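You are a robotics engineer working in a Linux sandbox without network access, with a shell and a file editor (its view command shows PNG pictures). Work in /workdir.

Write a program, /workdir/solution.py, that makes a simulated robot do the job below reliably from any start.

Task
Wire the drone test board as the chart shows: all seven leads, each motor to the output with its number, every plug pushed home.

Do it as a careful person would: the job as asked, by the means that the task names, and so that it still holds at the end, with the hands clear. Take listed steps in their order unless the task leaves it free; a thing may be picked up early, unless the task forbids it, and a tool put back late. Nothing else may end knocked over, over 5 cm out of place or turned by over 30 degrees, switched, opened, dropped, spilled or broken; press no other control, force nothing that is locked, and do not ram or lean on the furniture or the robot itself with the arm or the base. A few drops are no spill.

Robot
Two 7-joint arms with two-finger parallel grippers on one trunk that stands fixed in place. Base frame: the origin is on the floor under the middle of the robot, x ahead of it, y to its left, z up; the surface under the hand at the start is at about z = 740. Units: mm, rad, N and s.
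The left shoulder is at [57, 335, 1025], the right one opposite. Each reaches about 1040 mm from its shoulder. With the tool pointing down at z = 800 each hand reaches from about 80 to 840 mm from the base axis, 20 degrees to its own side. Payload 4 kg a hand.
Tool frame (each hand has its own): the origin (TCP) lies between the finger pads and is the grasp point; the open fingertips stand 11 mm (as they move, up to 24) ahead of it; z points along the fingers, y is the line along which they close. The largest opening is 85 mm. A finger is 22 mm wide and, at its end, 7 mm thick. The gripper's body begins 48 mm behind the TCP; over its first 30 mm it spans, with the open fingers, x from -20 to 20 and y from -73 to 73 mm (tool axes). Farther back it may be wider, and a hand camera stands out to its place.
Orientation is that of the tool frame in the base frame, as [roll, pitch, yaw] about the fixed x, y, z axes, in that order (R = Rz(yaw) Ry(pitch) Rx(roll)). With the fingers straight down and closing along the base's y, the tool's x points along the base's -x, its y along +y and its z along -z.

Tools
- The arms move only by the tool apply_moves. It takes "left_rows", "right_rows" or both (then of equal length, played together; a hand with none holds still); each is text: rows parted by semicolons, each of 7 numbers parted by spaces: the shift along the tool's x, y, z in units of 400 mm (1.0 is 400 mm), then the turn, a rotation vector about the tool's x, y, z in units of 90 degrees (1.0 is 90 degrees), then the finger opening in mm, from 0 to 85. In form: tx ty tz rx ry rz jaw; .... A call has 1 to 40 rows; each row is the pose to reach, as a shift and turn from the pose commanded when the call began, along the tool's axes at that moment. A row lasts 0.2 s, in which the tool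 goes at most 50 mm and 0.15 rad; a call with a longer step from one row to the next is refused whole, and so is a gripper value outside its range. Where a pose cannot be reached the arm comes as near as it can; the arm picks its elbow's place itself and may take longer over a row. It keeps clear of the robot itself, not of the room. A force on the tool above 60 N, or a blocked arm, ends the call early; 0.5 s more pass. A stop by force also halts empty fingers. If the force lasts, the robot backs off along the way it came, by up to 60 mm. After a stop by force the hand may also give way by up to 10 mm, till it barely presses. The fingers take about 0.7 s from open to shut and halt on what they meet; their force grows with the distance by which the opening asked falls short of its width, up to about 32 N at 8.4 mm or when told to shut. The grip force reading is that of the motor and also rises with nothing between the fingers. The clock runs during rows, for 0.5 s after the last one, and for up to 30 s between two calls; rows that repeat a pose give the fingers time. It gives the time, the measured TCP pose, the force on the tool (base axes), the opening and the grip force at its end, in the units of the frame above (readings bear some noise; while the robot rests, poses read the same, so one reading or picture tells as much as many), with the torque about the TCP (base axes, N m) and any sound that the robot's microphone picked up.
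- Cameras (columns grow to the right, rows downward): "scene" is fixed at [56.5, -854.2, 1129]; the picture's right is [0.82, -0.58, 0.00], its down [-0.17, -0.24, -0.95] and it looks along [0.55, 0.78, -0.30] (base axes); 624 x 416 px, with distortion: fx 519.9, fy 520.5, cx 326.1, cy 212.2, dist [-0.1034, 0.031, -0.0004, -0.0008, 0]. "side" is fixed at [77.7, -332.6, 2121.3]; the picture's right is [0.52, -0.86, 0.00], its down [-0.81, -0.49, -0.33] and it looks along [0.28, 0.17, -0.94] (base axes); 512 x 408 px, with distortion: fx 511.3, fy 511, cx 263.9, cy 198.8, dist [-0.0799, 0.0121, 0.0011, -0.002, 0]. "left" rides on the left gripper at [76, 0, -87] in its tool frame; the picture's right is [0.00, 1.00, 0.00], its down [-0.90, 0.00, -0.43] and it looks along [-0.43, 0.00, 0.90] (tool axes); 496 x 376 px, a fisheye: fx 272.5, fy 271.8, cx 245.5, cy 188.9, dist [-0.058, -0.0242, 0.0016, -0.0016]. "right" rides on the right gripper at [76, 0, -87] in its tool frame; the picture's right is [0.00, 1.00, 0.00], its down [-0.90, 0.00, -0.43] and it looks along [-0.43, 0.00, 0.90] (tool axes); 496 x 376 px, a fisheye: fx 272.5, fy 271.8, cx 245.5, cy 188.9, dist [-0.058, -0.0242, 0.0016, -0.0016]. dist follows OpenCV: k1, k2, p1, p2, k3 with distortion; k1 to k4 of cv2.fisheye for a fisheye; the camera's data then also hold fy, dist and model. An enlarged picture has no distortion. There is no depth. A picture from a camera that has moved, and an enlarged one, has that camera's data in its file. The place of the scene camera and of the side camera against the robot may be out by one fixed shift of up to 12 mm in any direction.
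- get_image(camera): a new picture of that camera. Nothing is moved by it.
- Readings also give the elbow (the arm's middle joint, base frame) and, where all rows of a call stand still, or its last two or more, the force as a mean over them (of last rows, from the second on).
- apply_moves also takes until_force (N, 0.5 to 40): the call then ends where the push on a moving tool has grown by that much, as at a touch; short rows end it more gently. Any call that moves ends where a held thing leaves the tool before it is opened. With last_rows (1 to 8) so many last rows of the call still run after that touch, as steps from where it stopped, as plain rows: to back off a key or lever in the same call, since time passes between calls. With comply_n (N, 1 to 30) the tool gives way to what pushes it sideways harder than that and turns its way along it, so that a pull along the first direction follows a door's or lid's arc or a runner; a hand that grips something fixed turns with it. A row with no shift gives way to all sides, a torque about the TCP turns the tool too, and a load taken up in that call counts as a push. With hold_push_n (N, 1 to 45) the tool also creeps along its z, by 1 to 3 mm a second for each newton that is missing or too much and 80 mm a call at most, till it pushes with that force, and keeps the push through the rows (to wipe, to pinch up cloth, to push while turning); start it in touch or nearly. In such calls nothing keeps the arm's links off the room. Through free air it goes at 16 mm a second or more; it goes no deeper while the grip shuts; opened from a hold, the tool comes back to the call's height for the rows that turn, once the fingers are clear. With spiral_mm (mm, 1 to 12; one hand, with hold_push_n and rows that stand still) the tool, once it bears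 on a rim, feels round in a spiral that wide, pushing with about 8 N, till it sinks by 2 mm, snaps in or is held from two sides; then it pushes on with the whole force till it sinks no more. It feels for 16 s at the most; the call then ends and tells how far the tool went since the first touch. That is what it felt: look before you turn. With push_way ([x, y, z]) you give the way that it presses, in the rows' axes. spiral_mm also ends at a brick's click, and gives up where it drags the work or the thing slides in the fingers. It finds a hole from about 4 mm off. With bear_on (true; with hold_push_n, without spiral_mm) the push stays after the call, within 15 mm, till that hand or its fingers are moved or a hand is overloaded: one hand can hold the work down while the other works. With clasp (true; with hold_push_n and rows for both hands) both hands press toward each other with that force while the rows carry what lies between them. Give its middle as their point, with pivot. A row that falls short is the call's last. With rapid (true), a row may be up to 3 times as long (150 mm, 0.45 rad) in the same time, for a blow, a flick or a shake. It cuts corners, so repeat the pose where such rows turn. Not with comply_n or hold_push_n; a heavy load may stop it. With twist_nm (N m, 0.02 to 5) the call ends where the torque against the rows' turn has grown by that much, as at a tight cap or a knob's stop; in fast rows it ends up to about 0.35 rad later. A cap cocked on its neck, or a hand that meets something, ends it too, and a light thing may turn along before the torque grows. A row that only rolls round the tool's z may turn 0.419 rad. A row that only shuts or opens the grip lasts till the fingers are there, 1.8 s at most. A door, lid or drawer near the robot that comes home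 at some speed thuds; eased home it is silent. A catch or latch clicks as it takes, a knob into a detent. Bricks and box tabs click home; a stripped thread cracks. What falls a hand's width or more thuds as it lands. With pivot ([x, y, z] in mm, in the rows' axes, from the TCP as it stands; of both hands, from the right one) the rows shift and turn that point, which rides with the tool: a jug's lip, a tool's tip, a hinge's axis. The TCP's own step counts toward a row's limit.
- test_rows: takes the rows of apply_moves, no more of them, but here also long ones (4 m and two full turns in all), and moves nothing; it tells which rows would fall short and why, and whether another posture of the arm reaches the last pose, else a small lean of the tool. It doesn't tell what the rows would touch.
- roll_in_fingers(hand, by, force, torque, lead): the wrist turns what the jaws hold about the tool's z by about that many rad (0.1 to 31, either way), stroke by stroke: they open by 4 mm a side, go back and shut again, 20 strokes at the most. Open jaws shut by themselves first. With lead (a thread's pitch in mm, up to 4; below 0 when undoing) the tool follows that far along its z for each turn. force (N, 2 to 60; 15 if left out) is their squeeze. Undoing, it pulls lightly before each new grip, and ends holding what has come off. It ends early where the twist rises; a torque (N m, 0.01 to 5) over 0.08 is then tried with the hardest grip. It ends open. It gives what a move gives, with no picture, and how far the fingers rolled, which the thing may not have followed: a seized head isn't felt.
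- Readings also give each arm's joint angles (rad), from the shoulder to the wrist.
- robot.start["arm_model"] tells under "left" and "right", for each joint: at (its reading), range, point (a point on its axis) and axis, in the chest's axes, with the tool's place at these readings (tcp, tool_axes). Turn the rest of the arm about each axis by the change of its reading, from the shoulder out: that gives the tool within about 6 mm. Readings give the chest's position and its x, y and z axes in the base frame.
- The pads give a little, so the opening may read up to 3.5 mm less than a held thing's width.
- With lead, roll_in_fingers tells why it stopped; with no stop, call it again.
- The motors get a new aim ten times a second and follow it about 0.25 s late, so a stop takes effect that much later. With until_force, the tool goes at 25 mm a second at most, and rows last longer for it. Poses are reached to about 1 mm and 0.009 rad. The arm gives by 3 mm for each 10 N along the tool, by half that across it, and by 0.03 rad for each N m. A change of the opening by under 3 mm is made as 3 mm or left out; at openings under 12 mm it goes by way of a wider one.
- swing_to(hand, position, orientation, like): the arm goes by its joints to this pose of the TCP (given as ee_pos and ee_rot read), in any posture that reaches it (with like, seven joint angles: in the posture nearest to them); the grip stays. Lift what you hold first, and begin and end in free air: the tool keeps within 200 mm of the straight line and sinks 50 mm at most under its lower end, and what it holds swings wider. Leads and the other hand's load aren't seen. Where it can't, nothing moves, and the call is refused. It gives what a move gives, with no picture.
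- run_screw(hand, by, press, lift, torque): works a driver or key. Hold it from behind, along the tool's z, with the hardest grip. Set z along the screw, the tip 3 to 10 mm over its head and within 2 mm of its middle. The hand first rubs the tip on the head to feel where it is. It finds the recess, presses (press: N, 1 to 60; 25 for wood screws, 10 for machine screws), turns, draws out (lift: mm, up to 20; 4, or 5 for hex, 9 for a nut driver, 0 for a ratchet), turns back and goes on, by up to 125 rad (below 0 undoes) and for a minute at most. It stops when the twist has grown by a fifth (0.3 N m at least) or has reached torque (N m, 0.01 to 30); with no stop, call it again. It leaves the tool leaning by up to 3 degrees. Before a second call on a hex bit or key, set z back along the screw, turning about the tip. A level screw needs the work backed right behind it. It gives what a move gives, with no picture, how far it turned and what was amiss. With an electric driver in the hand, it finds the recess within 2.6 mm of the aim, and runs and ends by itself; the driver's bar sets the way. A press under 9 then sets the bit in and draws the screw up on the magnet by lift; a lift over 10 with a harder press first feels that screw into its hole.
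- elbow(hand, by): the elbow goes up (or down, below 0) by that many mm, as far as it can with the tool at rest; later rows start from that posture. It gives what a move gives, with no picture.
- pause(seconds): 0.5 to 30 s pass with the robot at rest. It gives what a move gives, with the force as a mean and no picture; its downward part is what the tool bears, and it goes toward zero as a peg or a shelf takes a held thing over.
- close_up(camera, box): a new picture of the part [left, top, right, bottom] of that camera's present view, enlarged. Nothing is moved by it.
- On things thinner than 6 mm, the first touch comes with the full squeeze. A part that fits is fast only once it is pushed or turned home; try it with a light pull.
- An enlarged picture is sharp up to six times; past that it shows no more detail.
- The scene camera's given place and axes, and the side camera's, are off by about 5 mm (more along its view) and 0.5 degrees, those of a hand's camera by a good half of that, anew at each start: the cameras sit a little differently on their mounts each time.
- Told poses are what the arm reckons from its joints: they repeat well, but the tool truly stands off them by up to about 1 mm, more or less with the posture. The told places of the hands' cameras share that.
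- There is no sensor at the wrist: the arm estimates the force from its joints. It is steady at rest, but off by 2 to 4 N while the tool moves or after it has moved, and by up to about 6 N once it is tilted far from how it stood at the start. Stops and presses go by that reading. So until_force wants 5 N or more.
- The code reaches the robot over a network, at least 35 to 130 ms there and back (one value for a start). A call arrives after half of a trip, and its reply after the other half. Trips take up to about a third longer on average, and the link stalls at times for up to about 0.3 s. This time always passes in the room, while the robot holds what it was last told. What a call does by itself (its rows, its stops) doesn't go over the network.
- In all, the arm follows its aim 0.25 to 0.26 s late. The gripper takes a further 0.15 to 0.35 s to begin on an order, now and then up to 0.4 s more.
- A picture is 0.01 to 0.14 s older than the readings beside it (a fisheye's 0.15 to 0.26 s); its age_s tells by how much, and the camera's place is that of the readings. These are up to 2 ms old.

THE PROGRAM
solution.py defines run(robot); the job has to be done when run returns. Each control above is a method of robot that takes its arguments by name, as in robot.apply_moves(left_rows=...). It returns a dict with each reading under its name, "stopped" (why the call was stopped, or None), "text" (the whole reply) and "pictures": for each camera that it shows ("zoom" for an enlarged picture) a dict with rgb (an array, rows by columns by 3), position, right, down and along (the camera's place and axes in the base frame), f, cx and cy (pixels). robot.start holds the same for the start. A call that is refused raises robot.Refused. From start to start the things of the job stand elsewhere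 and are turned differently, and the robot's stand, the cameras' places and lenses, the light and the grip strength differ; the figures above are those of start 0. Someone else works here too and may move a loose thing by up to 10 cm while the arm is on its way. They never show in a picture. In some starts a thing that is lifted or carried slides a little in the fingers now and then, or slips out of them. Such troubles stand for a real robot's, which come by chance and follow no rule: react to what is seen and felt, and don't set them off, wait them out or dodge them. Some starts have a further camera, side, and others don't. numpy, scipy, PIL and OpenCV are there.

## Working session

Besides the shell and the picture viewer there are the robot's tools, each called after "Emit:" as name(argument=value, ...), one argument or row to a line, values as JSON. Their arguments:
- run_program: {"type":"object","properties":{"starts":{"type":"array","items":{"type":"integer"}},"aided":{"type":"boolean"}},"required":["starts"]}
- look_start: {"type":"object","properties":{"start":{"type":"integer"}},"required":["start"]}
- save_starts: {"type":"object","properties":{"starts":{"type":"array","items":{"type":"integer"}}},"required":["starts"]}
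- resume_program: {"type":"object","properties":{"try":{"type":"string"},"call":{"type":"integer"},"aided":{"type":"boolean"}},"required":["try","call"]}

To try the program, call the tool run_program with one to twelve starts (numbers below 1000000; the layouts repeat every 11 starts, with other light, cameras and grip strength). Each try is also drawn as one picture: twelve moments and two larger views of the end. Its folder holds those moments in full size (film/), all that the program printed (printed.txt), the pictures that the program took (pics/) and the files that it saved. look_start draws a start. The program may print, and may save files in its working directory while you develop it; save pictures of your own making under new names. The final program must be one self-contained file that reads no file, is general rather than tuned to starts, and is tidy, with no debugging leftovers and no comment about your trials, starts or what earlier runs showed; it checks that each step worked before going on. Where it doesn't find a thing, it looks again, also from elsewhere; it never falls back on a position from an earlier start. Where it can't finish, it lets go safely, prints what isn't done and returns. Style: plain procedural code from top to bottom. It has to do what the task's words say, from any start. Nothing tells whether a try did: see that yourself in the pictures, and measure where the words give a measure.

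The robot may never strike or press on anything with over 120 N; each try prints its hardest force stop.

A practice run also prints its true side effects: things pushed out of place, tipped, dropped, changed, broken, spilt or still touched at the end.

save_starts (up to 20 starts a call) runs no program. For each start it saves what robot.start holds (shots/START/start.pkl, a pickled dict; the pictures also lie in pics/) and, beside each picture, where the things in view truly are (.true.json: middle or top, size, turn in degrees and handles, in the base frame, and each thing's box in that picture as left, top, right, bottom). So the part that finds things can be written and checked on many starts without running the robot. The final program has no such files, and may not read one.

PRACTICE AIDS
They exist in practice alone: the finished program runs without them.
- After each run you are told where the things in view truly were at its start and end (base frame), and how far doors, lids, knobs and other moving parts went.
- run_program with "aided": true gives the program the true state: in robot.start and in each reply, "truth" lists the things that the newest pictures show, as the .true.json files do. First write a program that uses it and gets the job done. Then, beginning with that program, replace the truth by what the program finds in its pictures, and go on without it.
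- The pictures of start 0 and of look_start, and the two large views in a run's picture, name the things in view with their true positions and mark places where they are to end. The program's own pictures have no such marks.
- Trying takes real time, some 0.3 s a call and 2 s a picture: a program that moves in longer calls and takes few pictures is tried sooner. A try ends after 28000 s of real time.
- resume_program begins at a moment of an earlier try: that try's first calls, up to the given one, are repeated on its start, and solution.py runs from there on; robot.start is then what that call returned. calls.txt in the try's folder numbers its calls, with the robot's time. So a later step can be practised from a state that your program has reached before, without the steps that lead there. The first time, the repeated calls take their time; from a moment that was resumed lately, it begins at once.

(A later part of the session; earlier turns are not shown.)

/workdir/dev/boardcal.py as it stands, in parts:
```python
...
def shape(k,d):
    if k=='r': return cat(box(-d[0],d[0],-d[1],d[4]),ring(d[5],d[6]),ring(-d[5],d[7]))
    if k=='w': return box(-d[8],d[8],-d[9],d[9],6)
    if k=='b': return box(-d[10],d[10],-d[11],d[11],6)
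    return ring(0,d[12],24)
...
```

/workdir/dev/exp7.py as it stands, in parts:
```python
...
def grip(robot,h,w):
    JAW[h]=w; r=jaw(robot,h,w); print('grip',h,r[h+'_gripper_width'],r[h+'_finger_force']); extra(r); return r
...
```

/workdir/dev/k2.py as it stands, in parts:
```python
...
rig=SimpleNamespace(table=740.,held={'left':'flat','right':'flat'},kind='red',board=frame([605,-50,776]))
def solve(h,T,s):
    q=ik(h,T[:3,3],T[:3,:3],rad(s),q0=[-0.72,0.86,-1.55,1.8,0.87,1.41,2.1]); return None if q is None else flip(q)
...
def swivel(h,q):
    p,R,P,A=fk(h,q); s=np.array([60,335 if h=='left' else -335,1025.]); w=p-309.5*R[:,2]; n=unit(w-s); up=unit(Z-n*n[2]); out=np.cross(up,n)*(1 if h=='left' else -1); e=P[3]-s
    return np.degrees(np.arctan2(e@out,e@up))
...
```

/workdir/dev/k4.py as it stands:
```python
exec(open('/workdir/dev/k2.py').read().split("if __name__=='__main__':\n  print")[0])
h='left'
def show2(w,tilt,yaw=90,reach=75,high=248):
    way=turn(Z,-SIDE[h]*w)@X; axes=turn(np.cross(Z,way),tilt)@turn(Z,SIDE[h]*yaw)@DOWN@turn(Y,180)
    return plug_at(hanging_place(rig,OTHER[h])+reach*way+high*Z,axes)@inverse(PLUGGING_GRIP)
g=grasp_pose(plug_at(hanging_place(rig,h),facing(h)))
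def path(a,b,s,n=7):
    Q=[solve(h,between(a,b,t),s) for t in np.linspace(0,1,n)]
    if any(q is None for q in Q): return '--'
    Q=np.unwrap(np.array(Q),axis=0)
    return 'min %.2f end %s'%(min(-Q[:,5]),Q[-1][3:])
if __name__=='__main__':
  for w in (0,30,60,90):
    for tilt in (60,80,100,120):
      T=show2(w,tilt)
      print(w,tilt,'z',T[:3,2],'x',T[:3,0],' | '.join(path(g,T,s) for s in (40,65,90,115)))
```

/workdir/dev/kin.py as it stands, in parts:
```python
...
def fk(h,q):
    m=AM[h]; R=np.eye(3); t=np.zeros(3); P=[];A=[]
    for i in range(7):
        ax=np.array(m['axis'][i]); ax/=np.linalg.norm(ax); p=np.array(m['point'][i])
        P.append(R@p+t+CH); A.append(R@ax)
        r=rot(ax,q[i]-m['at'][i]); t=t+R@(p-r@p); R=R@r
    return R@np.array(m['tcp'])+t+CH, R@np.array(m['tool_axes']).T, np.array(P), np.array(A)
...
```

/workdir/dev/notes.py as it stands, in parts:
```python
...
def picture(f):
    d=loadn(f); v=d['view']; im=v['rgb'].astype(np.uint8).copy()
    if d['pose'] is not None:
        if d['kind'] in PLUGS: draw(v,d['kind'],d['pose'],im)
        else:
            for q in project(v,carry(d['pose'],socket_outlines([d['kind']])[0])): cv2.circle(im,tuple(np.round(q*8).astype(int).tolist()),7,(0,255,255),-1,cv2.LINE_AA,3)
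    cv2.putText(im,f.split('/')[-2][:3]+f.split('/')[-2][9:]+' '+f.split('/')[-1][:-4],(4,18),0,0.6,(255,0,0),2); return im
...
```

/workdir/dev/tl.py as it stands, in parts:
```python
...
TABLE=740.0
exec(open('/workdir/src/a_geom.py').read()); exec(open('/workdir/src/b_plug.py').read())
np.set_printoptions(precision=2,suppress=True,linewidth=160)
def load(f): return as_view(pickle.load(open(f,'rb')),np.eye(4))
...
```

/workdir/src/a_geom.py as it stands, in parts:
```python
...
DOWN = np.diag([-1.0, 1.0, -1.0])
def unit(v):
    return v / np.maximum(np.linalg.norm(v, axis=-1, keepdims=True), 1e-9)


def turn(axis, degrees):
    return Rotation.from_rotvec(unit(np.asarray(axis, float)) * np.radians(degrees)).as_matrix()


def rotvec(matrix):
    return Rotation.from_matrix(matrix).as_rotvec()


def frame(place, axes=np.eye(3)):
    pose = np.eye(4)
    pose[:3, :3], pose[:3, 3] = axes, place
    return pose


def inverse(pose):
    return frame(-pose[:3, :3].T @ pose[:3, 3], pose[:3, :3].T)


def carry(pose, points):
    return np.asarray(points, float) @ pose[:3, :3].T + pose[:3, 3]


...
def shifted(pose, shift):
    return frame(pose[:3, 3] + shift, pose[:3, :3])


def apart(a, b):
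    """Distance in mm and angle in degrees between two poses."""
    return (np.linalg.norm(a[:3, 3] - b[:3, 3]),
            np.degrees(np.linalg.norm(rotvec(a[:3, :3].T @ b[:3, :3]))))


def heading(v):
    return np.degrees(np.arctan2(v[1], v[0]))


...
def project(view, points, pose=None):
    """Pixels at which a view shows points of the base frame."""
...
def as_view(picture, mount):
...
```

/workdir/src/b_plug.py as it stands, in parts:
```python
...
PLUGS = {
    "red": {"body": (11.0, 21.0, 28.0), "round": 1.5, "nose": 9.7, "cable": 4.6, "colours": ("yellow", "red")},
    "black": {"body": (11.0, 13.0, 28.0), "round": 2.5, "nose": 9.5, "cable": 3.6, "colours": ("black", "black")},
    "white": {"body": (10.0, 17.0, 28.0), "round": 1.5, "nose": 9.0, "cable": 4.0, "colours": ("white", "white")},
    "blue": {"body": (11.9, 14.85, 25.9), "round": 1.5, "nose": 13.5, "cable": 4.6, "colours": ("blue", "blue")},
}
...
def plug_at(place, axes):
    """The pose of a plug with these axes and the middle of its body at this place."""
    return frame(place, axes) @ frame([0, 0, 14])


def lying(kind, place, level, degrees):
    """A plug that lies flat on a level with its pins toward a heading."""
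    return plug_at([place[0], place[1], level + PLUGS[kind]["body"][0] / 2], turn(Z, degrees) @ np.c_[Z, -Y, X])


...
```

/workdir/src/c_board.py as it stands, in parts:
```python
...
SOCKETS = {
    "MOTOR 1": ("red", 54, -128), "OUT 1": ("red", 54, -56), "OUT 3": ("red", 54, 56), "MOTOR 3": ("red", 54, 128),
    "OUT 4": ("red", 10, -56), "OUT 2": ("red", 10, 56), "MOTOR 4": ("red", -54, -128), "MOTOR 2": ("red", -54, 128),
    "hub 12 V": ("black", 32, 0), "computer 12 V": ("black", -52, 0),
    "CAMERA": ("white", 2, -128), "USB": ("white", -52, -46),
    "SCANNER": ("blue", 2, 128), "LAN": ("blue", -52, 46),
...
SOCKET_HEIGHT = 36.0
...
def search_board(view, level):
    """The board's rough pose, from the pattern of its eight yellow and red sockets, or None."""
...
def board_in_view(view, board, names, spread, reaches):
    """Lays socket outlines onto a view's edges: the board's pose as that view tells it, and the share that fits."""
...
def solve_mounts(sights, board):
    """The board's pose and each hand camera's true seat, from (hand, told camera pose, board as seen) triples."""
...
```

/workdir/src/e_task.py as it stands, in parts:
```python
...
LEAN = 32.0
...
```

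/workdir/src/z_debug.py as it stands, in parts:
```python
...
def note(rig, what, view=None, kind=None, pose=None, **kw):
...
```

```bash
cd /workdir; cp -r src dev/src_016; python3 - <<'E'
s=open('src/b_plug.py').read()
s=s.replace('''def lying(kind, place, level, degrees):
    """A plug that lies flat on a level with its pins toward a heading."""
    return plug_at([place[0], place[1], level + PLUGS[kind]["body"][0] / 2], turn(Z, degrees) @ np.c_[Z, -Y, X])
''','''def lying(kind, place, level, degrees, on_edge=False):
    """A plug that lies on a level, flat or on its narrow side, with its pins toward a heading."""
    axes = turn(Z, degrees) @ np.c_[Z, -Y, X] @ turn(Z, 90 * on_edge)
    return plug_at([place[0], place[1], level + PLUGS[kind]["body"][int(on_edge)] / 2], axes)
''')
open('src/b_plug.py','w').write(s)
E
cat > src/d_robot.py <<'E'

# ---------------------------------------------------------------- the robot

HANDS = ("left", "right")
SIDE = {"left": 1, "right": -1}
OTHER = {"left": "right", "right": "left"}
ELBOW_OUT = [-0.72, 1.0, -1.75, 1.8, -2.1, -1.6, -1.05]
WRIST_TO_TCP = 309.5
ARM_REACH = 715.0


class Trouble(Exception):
    """A step did not work out."""


def read(rig, reading):
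    """Keeps the newest reading, and the sounds that came with it."""
    rig.reading = reading
    rig.sounds += " ".join(line for line in reading["text"].splitlines() if line.startswith("heard"))


def tool(rig, hand):
    return frame(rig.reading[hand + "_ee_pos"], Rotation.from_euler("xyz", rig.reading[hand + "_ee_rot"]).as_matrix())


def force(rig, hand):
    return np.array(rig.reading[hand + "_force"])


def opening(rig, hand):
    return rig.reading[hand + "_gripper_width"]


def joints(rig, hand):
    return rig.reading[hand + "_joint angles"]


def shoulder(hand):
    return np.array([60.0, SIDE[hand] * 335, 1025])


def rest_pose(hand):
    return frame([505, SIDE[hand] * 310, 965], DOWN)


def within_reach(hand, pose):
    """The pose, drawn in toward the shoulder if the arm would have to stretch out fully for it."""
    arm = carry(pose, [0, 0, -WRIST_TO_TCP]) - shoulder(hand)
    excess = np.linalg.norm(arm[:2]) - np.sqrt(max(ARM_REACH ** 2 - arm[2] ** 2, 0))
    return shifted(pose, -max(excess, 0) * unit(arm * [1, 1, 0]))


def between(a, b, share):
    spin = Rotation.from_rotvec(share * rotvec(a[:3, :3].T @ b[:3, :3])).as_matrix()
    return frame(a[:3, 3] + share * (b[:3, 3] - a[:3, 3]), a[:3, :3] @ spin)


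def play(rig, starts, paths, **options):
    """One call that takes each hand through its poses, counted from its pose in `starts`."""
    rows = {}
    for hand, poses in paths.items():
        steps = [inverse(starts[hand]) @ pose for pose in poses]
        rows[hand + "_rows"] = "; ".join(" ".join(
            f"{v:.6f}" for v in (*step[:3, 3] / 400, *rotvec(step[:3, :3]) / (np.pi / 2), rig.jaw[hand])) for step in steps)
    try:
        read(rig, rig.robot.apply_moves(**rows, **options))
    except rig.robot.Refused as refusal:
        raise Trouble(f"a move was refused: {refusal}")


def move(rig, goals, step=45.0, settle=1, ease=3, **options):
    """Takes hands together through their lists of poses, speeding up and slowing down over `ease` rows."""
    ways = {hand: [tool(rig, hand), *poses] for hand, poses in goals.items()}
    legs = np.max([[max(mm / step, degrees / 8, 1e-3) for mm, degrees in map(apart, way, way[1:])]
                   for way in ways.values()], axis=0)
    marks = np.r_[0, np.cumsum(legs)]
    speeds = np.convolve(np.ones(int(np.ceil(marks[-1]))), np.ones(ease))
    places = np.interp(np.cumsum(speeds) / speeds.sum() * marks[-1], marks, np.arange(len(marks)))
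    places = np.r_[places, [len(legs)] * settle]
    starts = np.minimum(places.astype(int), len(legs) - 1)
    poses = {hand: [way[0]] + [between(way[i], way[i + 1], place - i) for i, place in zip(starts, places)]
             for hand, way in ways.items()}
    first = 0
    while first < len(places):
        last = first + 1
        while last < min(len(places), first + 40) and all(apart(p[first], p[last + 1])[1] < 165 for p in poses.values()):
            last += 1
        play(rig, {hand: p[first] for hand, p in poses.items()},
             {hand: p[first + 1:last + 1] for hand, p in poses.items()}, **options)
        first = last
        if rig.reading["stopped"]:
            if options:
                return
            raise Trouble(rig.reading["stopped"])
    for hand, way in ways.items():
        mm, degrees = apart(tool(rig, hand), way[-1])
        if not options and (mm > 8 or degrees > 5):
            raise Trouble(f"the {hand} hand ended {mm:.0f} mm and {degrees:.0f} degrees short of its goal")


def set_jaw(rig, hand, width):
    rig.jaw[hand] = width
    play(rig, {hand: np.eye(4)}, {hand: [np.eye(4)]})
    return opening(rig, hand)


def wait(rig, seconds):
    read(rig, rig.robot.pause(seconds=seconds))


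def set_elbow(rig, hand, degrees=85.0):
    """Swings the elbow out to this angle from the upright, which keeps the wrist bent in all poses of the job."""
    along = unit(carry(tool(rig, hand), [0, 0, -WRIST_TO_TCP]) - shoulder(hand))
    up = unit(Z - along * along[2])
    elbow = (rig.reading[hand + "_elbow"] - shoulder(hand)) @ np.c_[up, SIDE[hand] * np.cross(up, along)]
    if abs(heading(elbow) - degrees) > 12:
        rise = up[2] * (np.linalg.norm(elbow) * np.cos(np.radians(degrees)) - elbow[0])
        try:
            read(rig, rig.robot.elbow(hand=hand, by=float(np.clip(rise, -300, 300))))
        except rig.robot.Refused:
            pass


def rolled(pose, degrees):
    """Two poses that lead through a roll of up to a full turn about the tool's own axis."""
    return [pose @ frame([0, 0, 0], turn(Z, share * degrees)) for share in (0.5, 1)]


def unwind(rig, hand):
    """Rolls the wrist back toward the middle of its range, from where the shortest turn to any pose is free."""
    angle = np.degrees(joints(rig, hand)[6])
    excess = angle - np.clip(angle, -110, 70)
    if abs(excess) > 5:
        move(rig, {hand: rolled(tool(rig, hand), -SIDE[hand] * excess)}, settle=0)


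def look(rig, hand, around=None, size=0.0):
    """A view from a hand's camera: the whole picture, or enlarged `size` mm to all sides of a point."""
    if around is None:
        return as_view(rig.robot.get_image(camera=hand)["pictures"][hand], rig.mount[hand])
    lens = rig.lens[hand]
    camera = tool(rig, hand) @ rig.seat[hand] @ rig.mount[hand]
    half = np.clip(size * lens["focal"][0] / np.linalg.norm(around - camera[:3, 3]), 42, 150)
    centre = np.clip(project(lens, around, camera), half, np.array(lens["rgb"].shape[1::-1]) - 1 - half)
    box = [int(v) for v in (*(centre - half), *(centre + half))]
    return as_view(rig.robot.close_up(camera=hand, box=box)["pictures"]["zoom"], rig.mount[hand])


def aimed_at(rig, hand, point, axes, distance):
    """The tool pose with these axes whose camera has a point a little above the middle of its picture."""
    seat = rig.seat[hand]
    return frame(point - axes @ carry(seat, distance * unit(np.array([0, -0.15, 1]))), axes)


def take_posture(rig, hand):
    """Brings an empty arm to the posture, elbow out and wrist turned over, that reaches all poses of the job."""
    for x, y, z in ((450, 280, 950), (500, 330, 1000), (430, 350, 1040), (540, 300, 960), (470, 400, 980)):
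        if joints(rig, hand)[5] < 0:
            return
        place = [x, SIDE[hand] * y, z]
        try:
            read(rig, rig.robot.swing_to(hand=hand, position=place, orientation=[np.pi, 0, np.pi], like=ELBOW_OUT))
        except rig.robot.Refused:
            move(rig, {hand: [frame(place, DOWN)]})
    if joints(rig, hand)[5] > 0:
        raise Trouble(f"the {hand} arm found no way to its working posture")


def withdraw(rig, hand):
    """Opens a hand a little, draws it back from whatever is between its fingers and takes it to its place of rest."""
    rig.grip[hand] = None
    if opening(rig, hand) < 34:
        set_jaw(rig, hand, 35)
    if apart(tool(rig, hand), rest_pose(hand))[0] > 10:
        back = within_reach(hand, tool(rig, hand) @ frame([0, 0, -60]))
        move(rig, {hand: [back, within_reach(hand, shifted(back, max(990 - back[2, 3], 0) * Z))]}, settle=0)
    if joints(rig, hand)[5] > 0:
        take_posture(rig, hand)
    unwind(rig, hand)
    move(rig, {hand: [rest_pose(hand)]}, settle=0)


def measure_board(rig):
    """Finds the board, and from three views of it with each hand how the hands' cameras truly sit."""
    for hand, x, y in (("right", 520, -120), ("left", 520, 100), ("right", 600, -250), ("left", 600, 250)):
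        move(rig, {hand: [frame([x, y, 1010], DOWN)]})
        board = search_board(look(rig, hand), rig.table + SOCKET_HEIGHT)
        if board is not None:
            break
        move(rig, {hand: [rest_pose(hand)]})
    else:
        raise Trouble("the board is not to be seen")
    sights = []
    for hand in (hand, OTHER[hand]):
        for axes in (turn(Z, -SIDE[hand] * 70) @ DOWN, turn(Z, SIDE[hand] * 25) @ DOWN, DOWN @ turn(Y, -LEAN)):
            move(rig, {hand: [aimed_at(rig, hand, board[:3, 3], axes, 230)]}, settle=3)
            view = look(rig, hand)
            rough = search_board(view, board[2, 3])
            if rough is not None:
                seen, share = board_in_view(view, rough, SOCKETS, np.array([8, 8, 8, 1, 1, 3]), (4, 3, 2, 1.2, 1))
                note(rig, "sight", share=share)
                if share > 0.55:
                    sights.append((hand, view["told"], seen))
        move(rig, {hand: [rest_pose(hand)]})
    if len(sights) < 3:
        raise Trouble("the board's sockets are not to be made out")
    rig.board, rig.mount = solve_mounts(sights, board)
    rig.table = rig.board[2, 3] - SOCKET_HEIGHT
    note(rig, "board", board=rig.board, left=rig.mount["left"], right=rig.mount["right"])
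E
cat > dev/k5.py <<'E'
exec(open('/workdir/dev/k2.py').read().split("if __name__=='__main__':\n  print")[0])
for h in HANDS:
    print(h,swivel(h,ELBOW_OUT))
    q=np.array(ELBOW_OUT); R0=fk(h,q)[1]; q[6]+=0.1; R1=fk(h,q)[1]; print('q7+0.1 -> tool rotvec',np.round(rotvec(R0.T@R1),2)*10)
    for s in (70,85): print(s,np.round(solve(h,frame([450,SIDE[h]*280,950],DOWN),s),2).tolist())
E
python3 dev/k5.py; python3 - <<'E'
import pickle
for i in range(11):
    d=pickle.load(open('/workdir/shots/%d/start.pkl'%i,'rb')); print(i,d['left_joint angles'][5],d['right_joint angles'][5],d['left_ee_pos'],d['right_ee_pos'],d['chest position'],list(d['pictures']))
E
```

```text
[[-3.1 -2.2 -3.1  0.  -3.1 -2.  -3.1]
 [ 3.1  2.2  3.1  2.5  3.1  2.   3.1]]
left 73.80774633911179
q7+0.1 -> tool rotvec [-0. -0.  1.]
70 [-0.71, 0.97, -1.68, 1.8, -2.17, -1.53, -1.11]
85 [-0.66, 1.14, -1.85, 1.8, -2.06, -1.73, -1.24]
right 73.83517748515514
q7+0.1 -> tool rotvec [-0.  0. -1.]
70 [-0.71, 0.97, -1.68, 1.8, -2.17, -1.53, -1.11]
85 [-0.66, 1.14, -1.85, 1.8, -2.06, -1.73, -1.24]
0 1.36 1.494 [539.9, 319.2, 1004.4] [436.1, -146.4, 1095.0] [-0.0, -0.1, 1024.8] ['scene', 'right', 'left', 'side']
1 1.438 1.473 [473.0, 266.9, 1077.6] [447.7, -103.6, 1079.6] [0.0, -0.1, 1024.9] ['scene', 'right', 'left', 'side']
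2 1.417 1.412 [473.9, 266.2, 1071.9] [450.3, -92.4, 1056.2] [0.0, 0.0, 1024.7] ['scene', 'right', 'left', 'side']
3 1.464 1.436 [504.9, 201.0, 1052.6] [421.4, -184.7, 1075.3] [-0.1, -0.1, 1024.7] ['scene', 'right', 'left', 'side']
4 1.36 1.377 [465.0, 281.5, 1018.3] [517.5, -167.1, 1019.6] [0.0, 0.0, 1024.8] ['scene', 'right', 'left', 'side']
5 1.475 1.361 [502.1, 208.8, 1016.9] [448.9, -99.3, 1039.3] [0.1, -0.0, 1025.0] ['scene', 'right', 'left', 'side']
6 1.393 1.374 [465.9, 280.0, 1026.7] [433.0, -154.9, 1053.6] [0.0, -0.2, 1024.9] ['scene', 'right', 'left', 'side']
7 1.339 1.463 [482.8, 248.9, 1041.3] [420.5, -185.3, 1082.8] [0.1, -0.1, 1024.8] ['scene', 'right', 'left', 'side']
8 1.491 1.342 [521.0, 294.7, 1010.3] [515.4, -169.5, 1006.9] [-0.0, -0.1, 1024.7] ['scene', 'right', 'left', 'side']
9 1.525 1.436 [500.6, 213.6, 1039.0] [435.6, -147.5, 1074.7] [-0.1, -0.1, 1024.9] ['scene', 'right', 'left', 'side']
10 1.248 1.492 [490.0, 234.6, 998.2] [446.1, -111.8, 1087.6] [0.1, -0.1, 1024.9] ['scene', 'right', 'left', 'side']
```

```bash
cd /workdir; grep -h "_closer\| closer" runs/015_start*/log.txt runs/016_start*/log.txt | cut -c1-130 | awk 'NR%2==0' | head -16; cat > dev/k6.py <<'E'
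exec(open('/workdir/dev/k4.py').read().split("if __name__=='__main__':\n  for w")[0])
for w,tilt,yaw in ((45,80,90),(40,95,90),(40,95,75),(30,95,75),(30,80,75),(20,80,75),(30,95,90),(20,95,75),(20,110,75),(30,110,75)):
    T=show2(w,tilt,yaw)
    print(w,tilt,yaw,'z',T[:3,2],'x',T[:3,0],' | '.join(path(g,T,s) for s in (65,85,105)))
E
python3 dev/k6.py
```

```text
n009 t=120.3 c=58 closer red at [433.7 -42.7 836.4] axis [-0.05  0.03 -1.  ] yaw -240 share=0.89
n008 t=118.2 c=56 closer black at [456.7  51.8 828.2] axis [-0.05 -0.06 -1.  ] yaw -125 share=0.93
n008 t=110.7 c=54 closer white at [445.7  44.  832.1] axis [-0.04 -0.08 -1.  ] yaw -119 share=0.87
n008 t=111.4 c=54 closer blue at [434.5 -44.1 836.8] axis [-0.03  0.   -1.  ] yaw -242 share=0.63
n009 t=121.2 c=58 closer red at [433.9 -41.9 836.5] axis [-0.05  0.03 -1.  ] yaw -240 TRUE [-1.5 -1.   0.5] tilt 4/3 share=0.9
n023 t=250.5 c=130 closer red at [434.4 -42.5 837.3] axis [-0.05  0.03 -1.  ] yaw -241 TRUE [-0.9 -1.3  0.3] tilt 4/3 share=0.89
n010 t=134.7 c=64 closer red at [433.3  41.2 836.2] axis [-0.07 -0.03 -1.  ] yaw -120 TRUE [-0.7 -1.   0.3] tilt 4/4 share=0.64
n026 t=264.9 c=141 closer red at [433.  -38.4 836.7] axis [-0.03  0.01 -1.  ] yaw -242 TRUE [ 1.  -0.7  0.7] tilt 2/2 share=0.9
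n039 t=373.0 c=208 closer black at [454.4  50.7 827.2] axis [-0.04 -0.05 -1.  ] yaw -126 TRUE [ 0.  -0.5 -0.8] tilt 4/4 share=0.92
n009 t=121.6 c=58 closer red at [430.5  41.9 836.1] axis [-0.08 -0.04 -1.  ] yaw -121 TRUE [0.1 1.9 1. ] tilt 5/5 share=0.58
n010 t=124.8 c=60 closer red at [434.5 -39.2 835.4] axis [-0.05  0.02 -1.  ] yaw -243 TRUE [-0.3  0.3  0.4] tilt 3/3 share=0.78
n009 t=119.9 c=58 closer red at [434.3 -39.3 834.4] axis [-0.06  0.03 -1.  ] yaw -242 TRUE [ 1.  -0.3  0.3] tilt 3/4 share=0.88
n009 t=119.1 c=58 closer red at [431.4  40.2 836.1] axis [-0.08 -0.05 -1.  ] yaw -120 TRUE [-0.2 -0.2  1.1] tilt 5/5 share=0.88
n023 t=248.8 c=130 closer red at [432.7 -45.9 833.4] axis [-0.05  0.03 -1.  ] yaw -240 TRUE [-0.6 -0.7  0.4] tilt 3/3 share=0.89
n036 t=350.4 c=196 closer black at [453.7  51.6 827.8] axis [-0.05 -0.05 -1.  ] yaw -124 TRUE [ 0.8 -1.4 -0.2] tilt 4/4 share=0.92
[[-3.1 -2.2 -3.1  0.  -3.1 -2.  -3.1]
 [ 3.1  2.2  3.1  2.5  3.1  2.   3.1]]
45 80 90 z [ 0.4 -0.9 -0.2] x [0.7 0.1 0.7] min 0.37 end [ 2.1 -0.2 -0.4  0.4] | min 0.54 end [ 2.1 -0.7 -0.5  1.1] | min 0.81 end [ 2.1 -0.9 -0.8  1.5]
40 95 90 z [ 0.4 -0.8 -0.4] x [0.9 0.1 0.5] min 0.36 end [ 2.  -1.3 -0.4  1.1] | min 0.68 end [ 2.  -1.3 -0.7  1.3] | min 1.00 end [ 2.  -1.2 -1.   1.4]
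40 95 75 z [ 0.3 -0.9 -0.3] x [0.9 0.2 0.3] min 0.21 end [ 2.1 -0.6 -0.2  0.4] | min 0.49 end [ 2.1 -1.1 -0.5  1. ] | min 0.80 end [ 2.1 -1.2 -0.8  1.2]
30 95 75 z [ 0.5 -0.9 -0.2] x [0.9 0.4 0.2] min 0.53 end [ 2.2 -0.3 -0.5 -0.1] | min 0.69 end [ 2.2 -0.6 -0.7  0.4] | min 0.93 end [ 2.2 -0.8 -0.9  0.7]
30 80 75 z [ 0.5 -0.9  0. ] x [0.8 0.5 0.3] min 0.63 end [ 2.3  0.3 -0.8 -0.3] | min 0.77 end [ 2.3 -0.  -0.8  0.2] | min 0.85 end [ 2.3 -0.3 -0.8  0.6]
20 80 75 z [ 0.6 -0.8  0.1] x [0.8 0.6 0.2] min 0.64 end [ 2.4  0.3 -1.2 -0.4] | min 0.97 end [ 2.4  0.1 -1.1  0. ] | min 1.13 end [ 2.4 -0.  -1.1  0.4]
30 95 90 z [ 0.5 -0.8 -0.3] x [0.9 0.4 0.4] min 0.53 end [ 2.1 -0.8 -0.5  0.4] | min 0.80 end [ 2.1 -0.9 -0.8  0.8] | min 1.08 end [ 2.1 -1.  -1.1  1. ]
20 95 75 z [ 0.6 -0.8 -0.1] x [0.8 0.6 0. ] min 0.64 end [ 2.3 -0.2 -0.9 -0.4] | min 0.97 end [ 2.3 -0.4 -1.   0. ] | min 1.20 end [ 2.3 -0.5 -1.2  0.4]
20 110 75 z [ 0.6 -0.8 -0.3] x [ 0.8  0.6 -0.1] min 0.65 end [ 2.2 -0.7 -0.7 -0.2] | min 0.93 end [ 2.2 -0.9 -0.9  0.2] | min 1.21 end [ 2.2 -0.9 -1.2  0.4]
30 110 75 z [ 0.4 -0.8 -0.4] x [0.9 0.4 0. ] min 0.38 end [ 2.  -1.2 -0.4  0.6] | min 0.70 end [ 2.  -1.3 -0.7  0.7] | min 1.02 end [ 2.  -1.2 -1.   0.9]
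```

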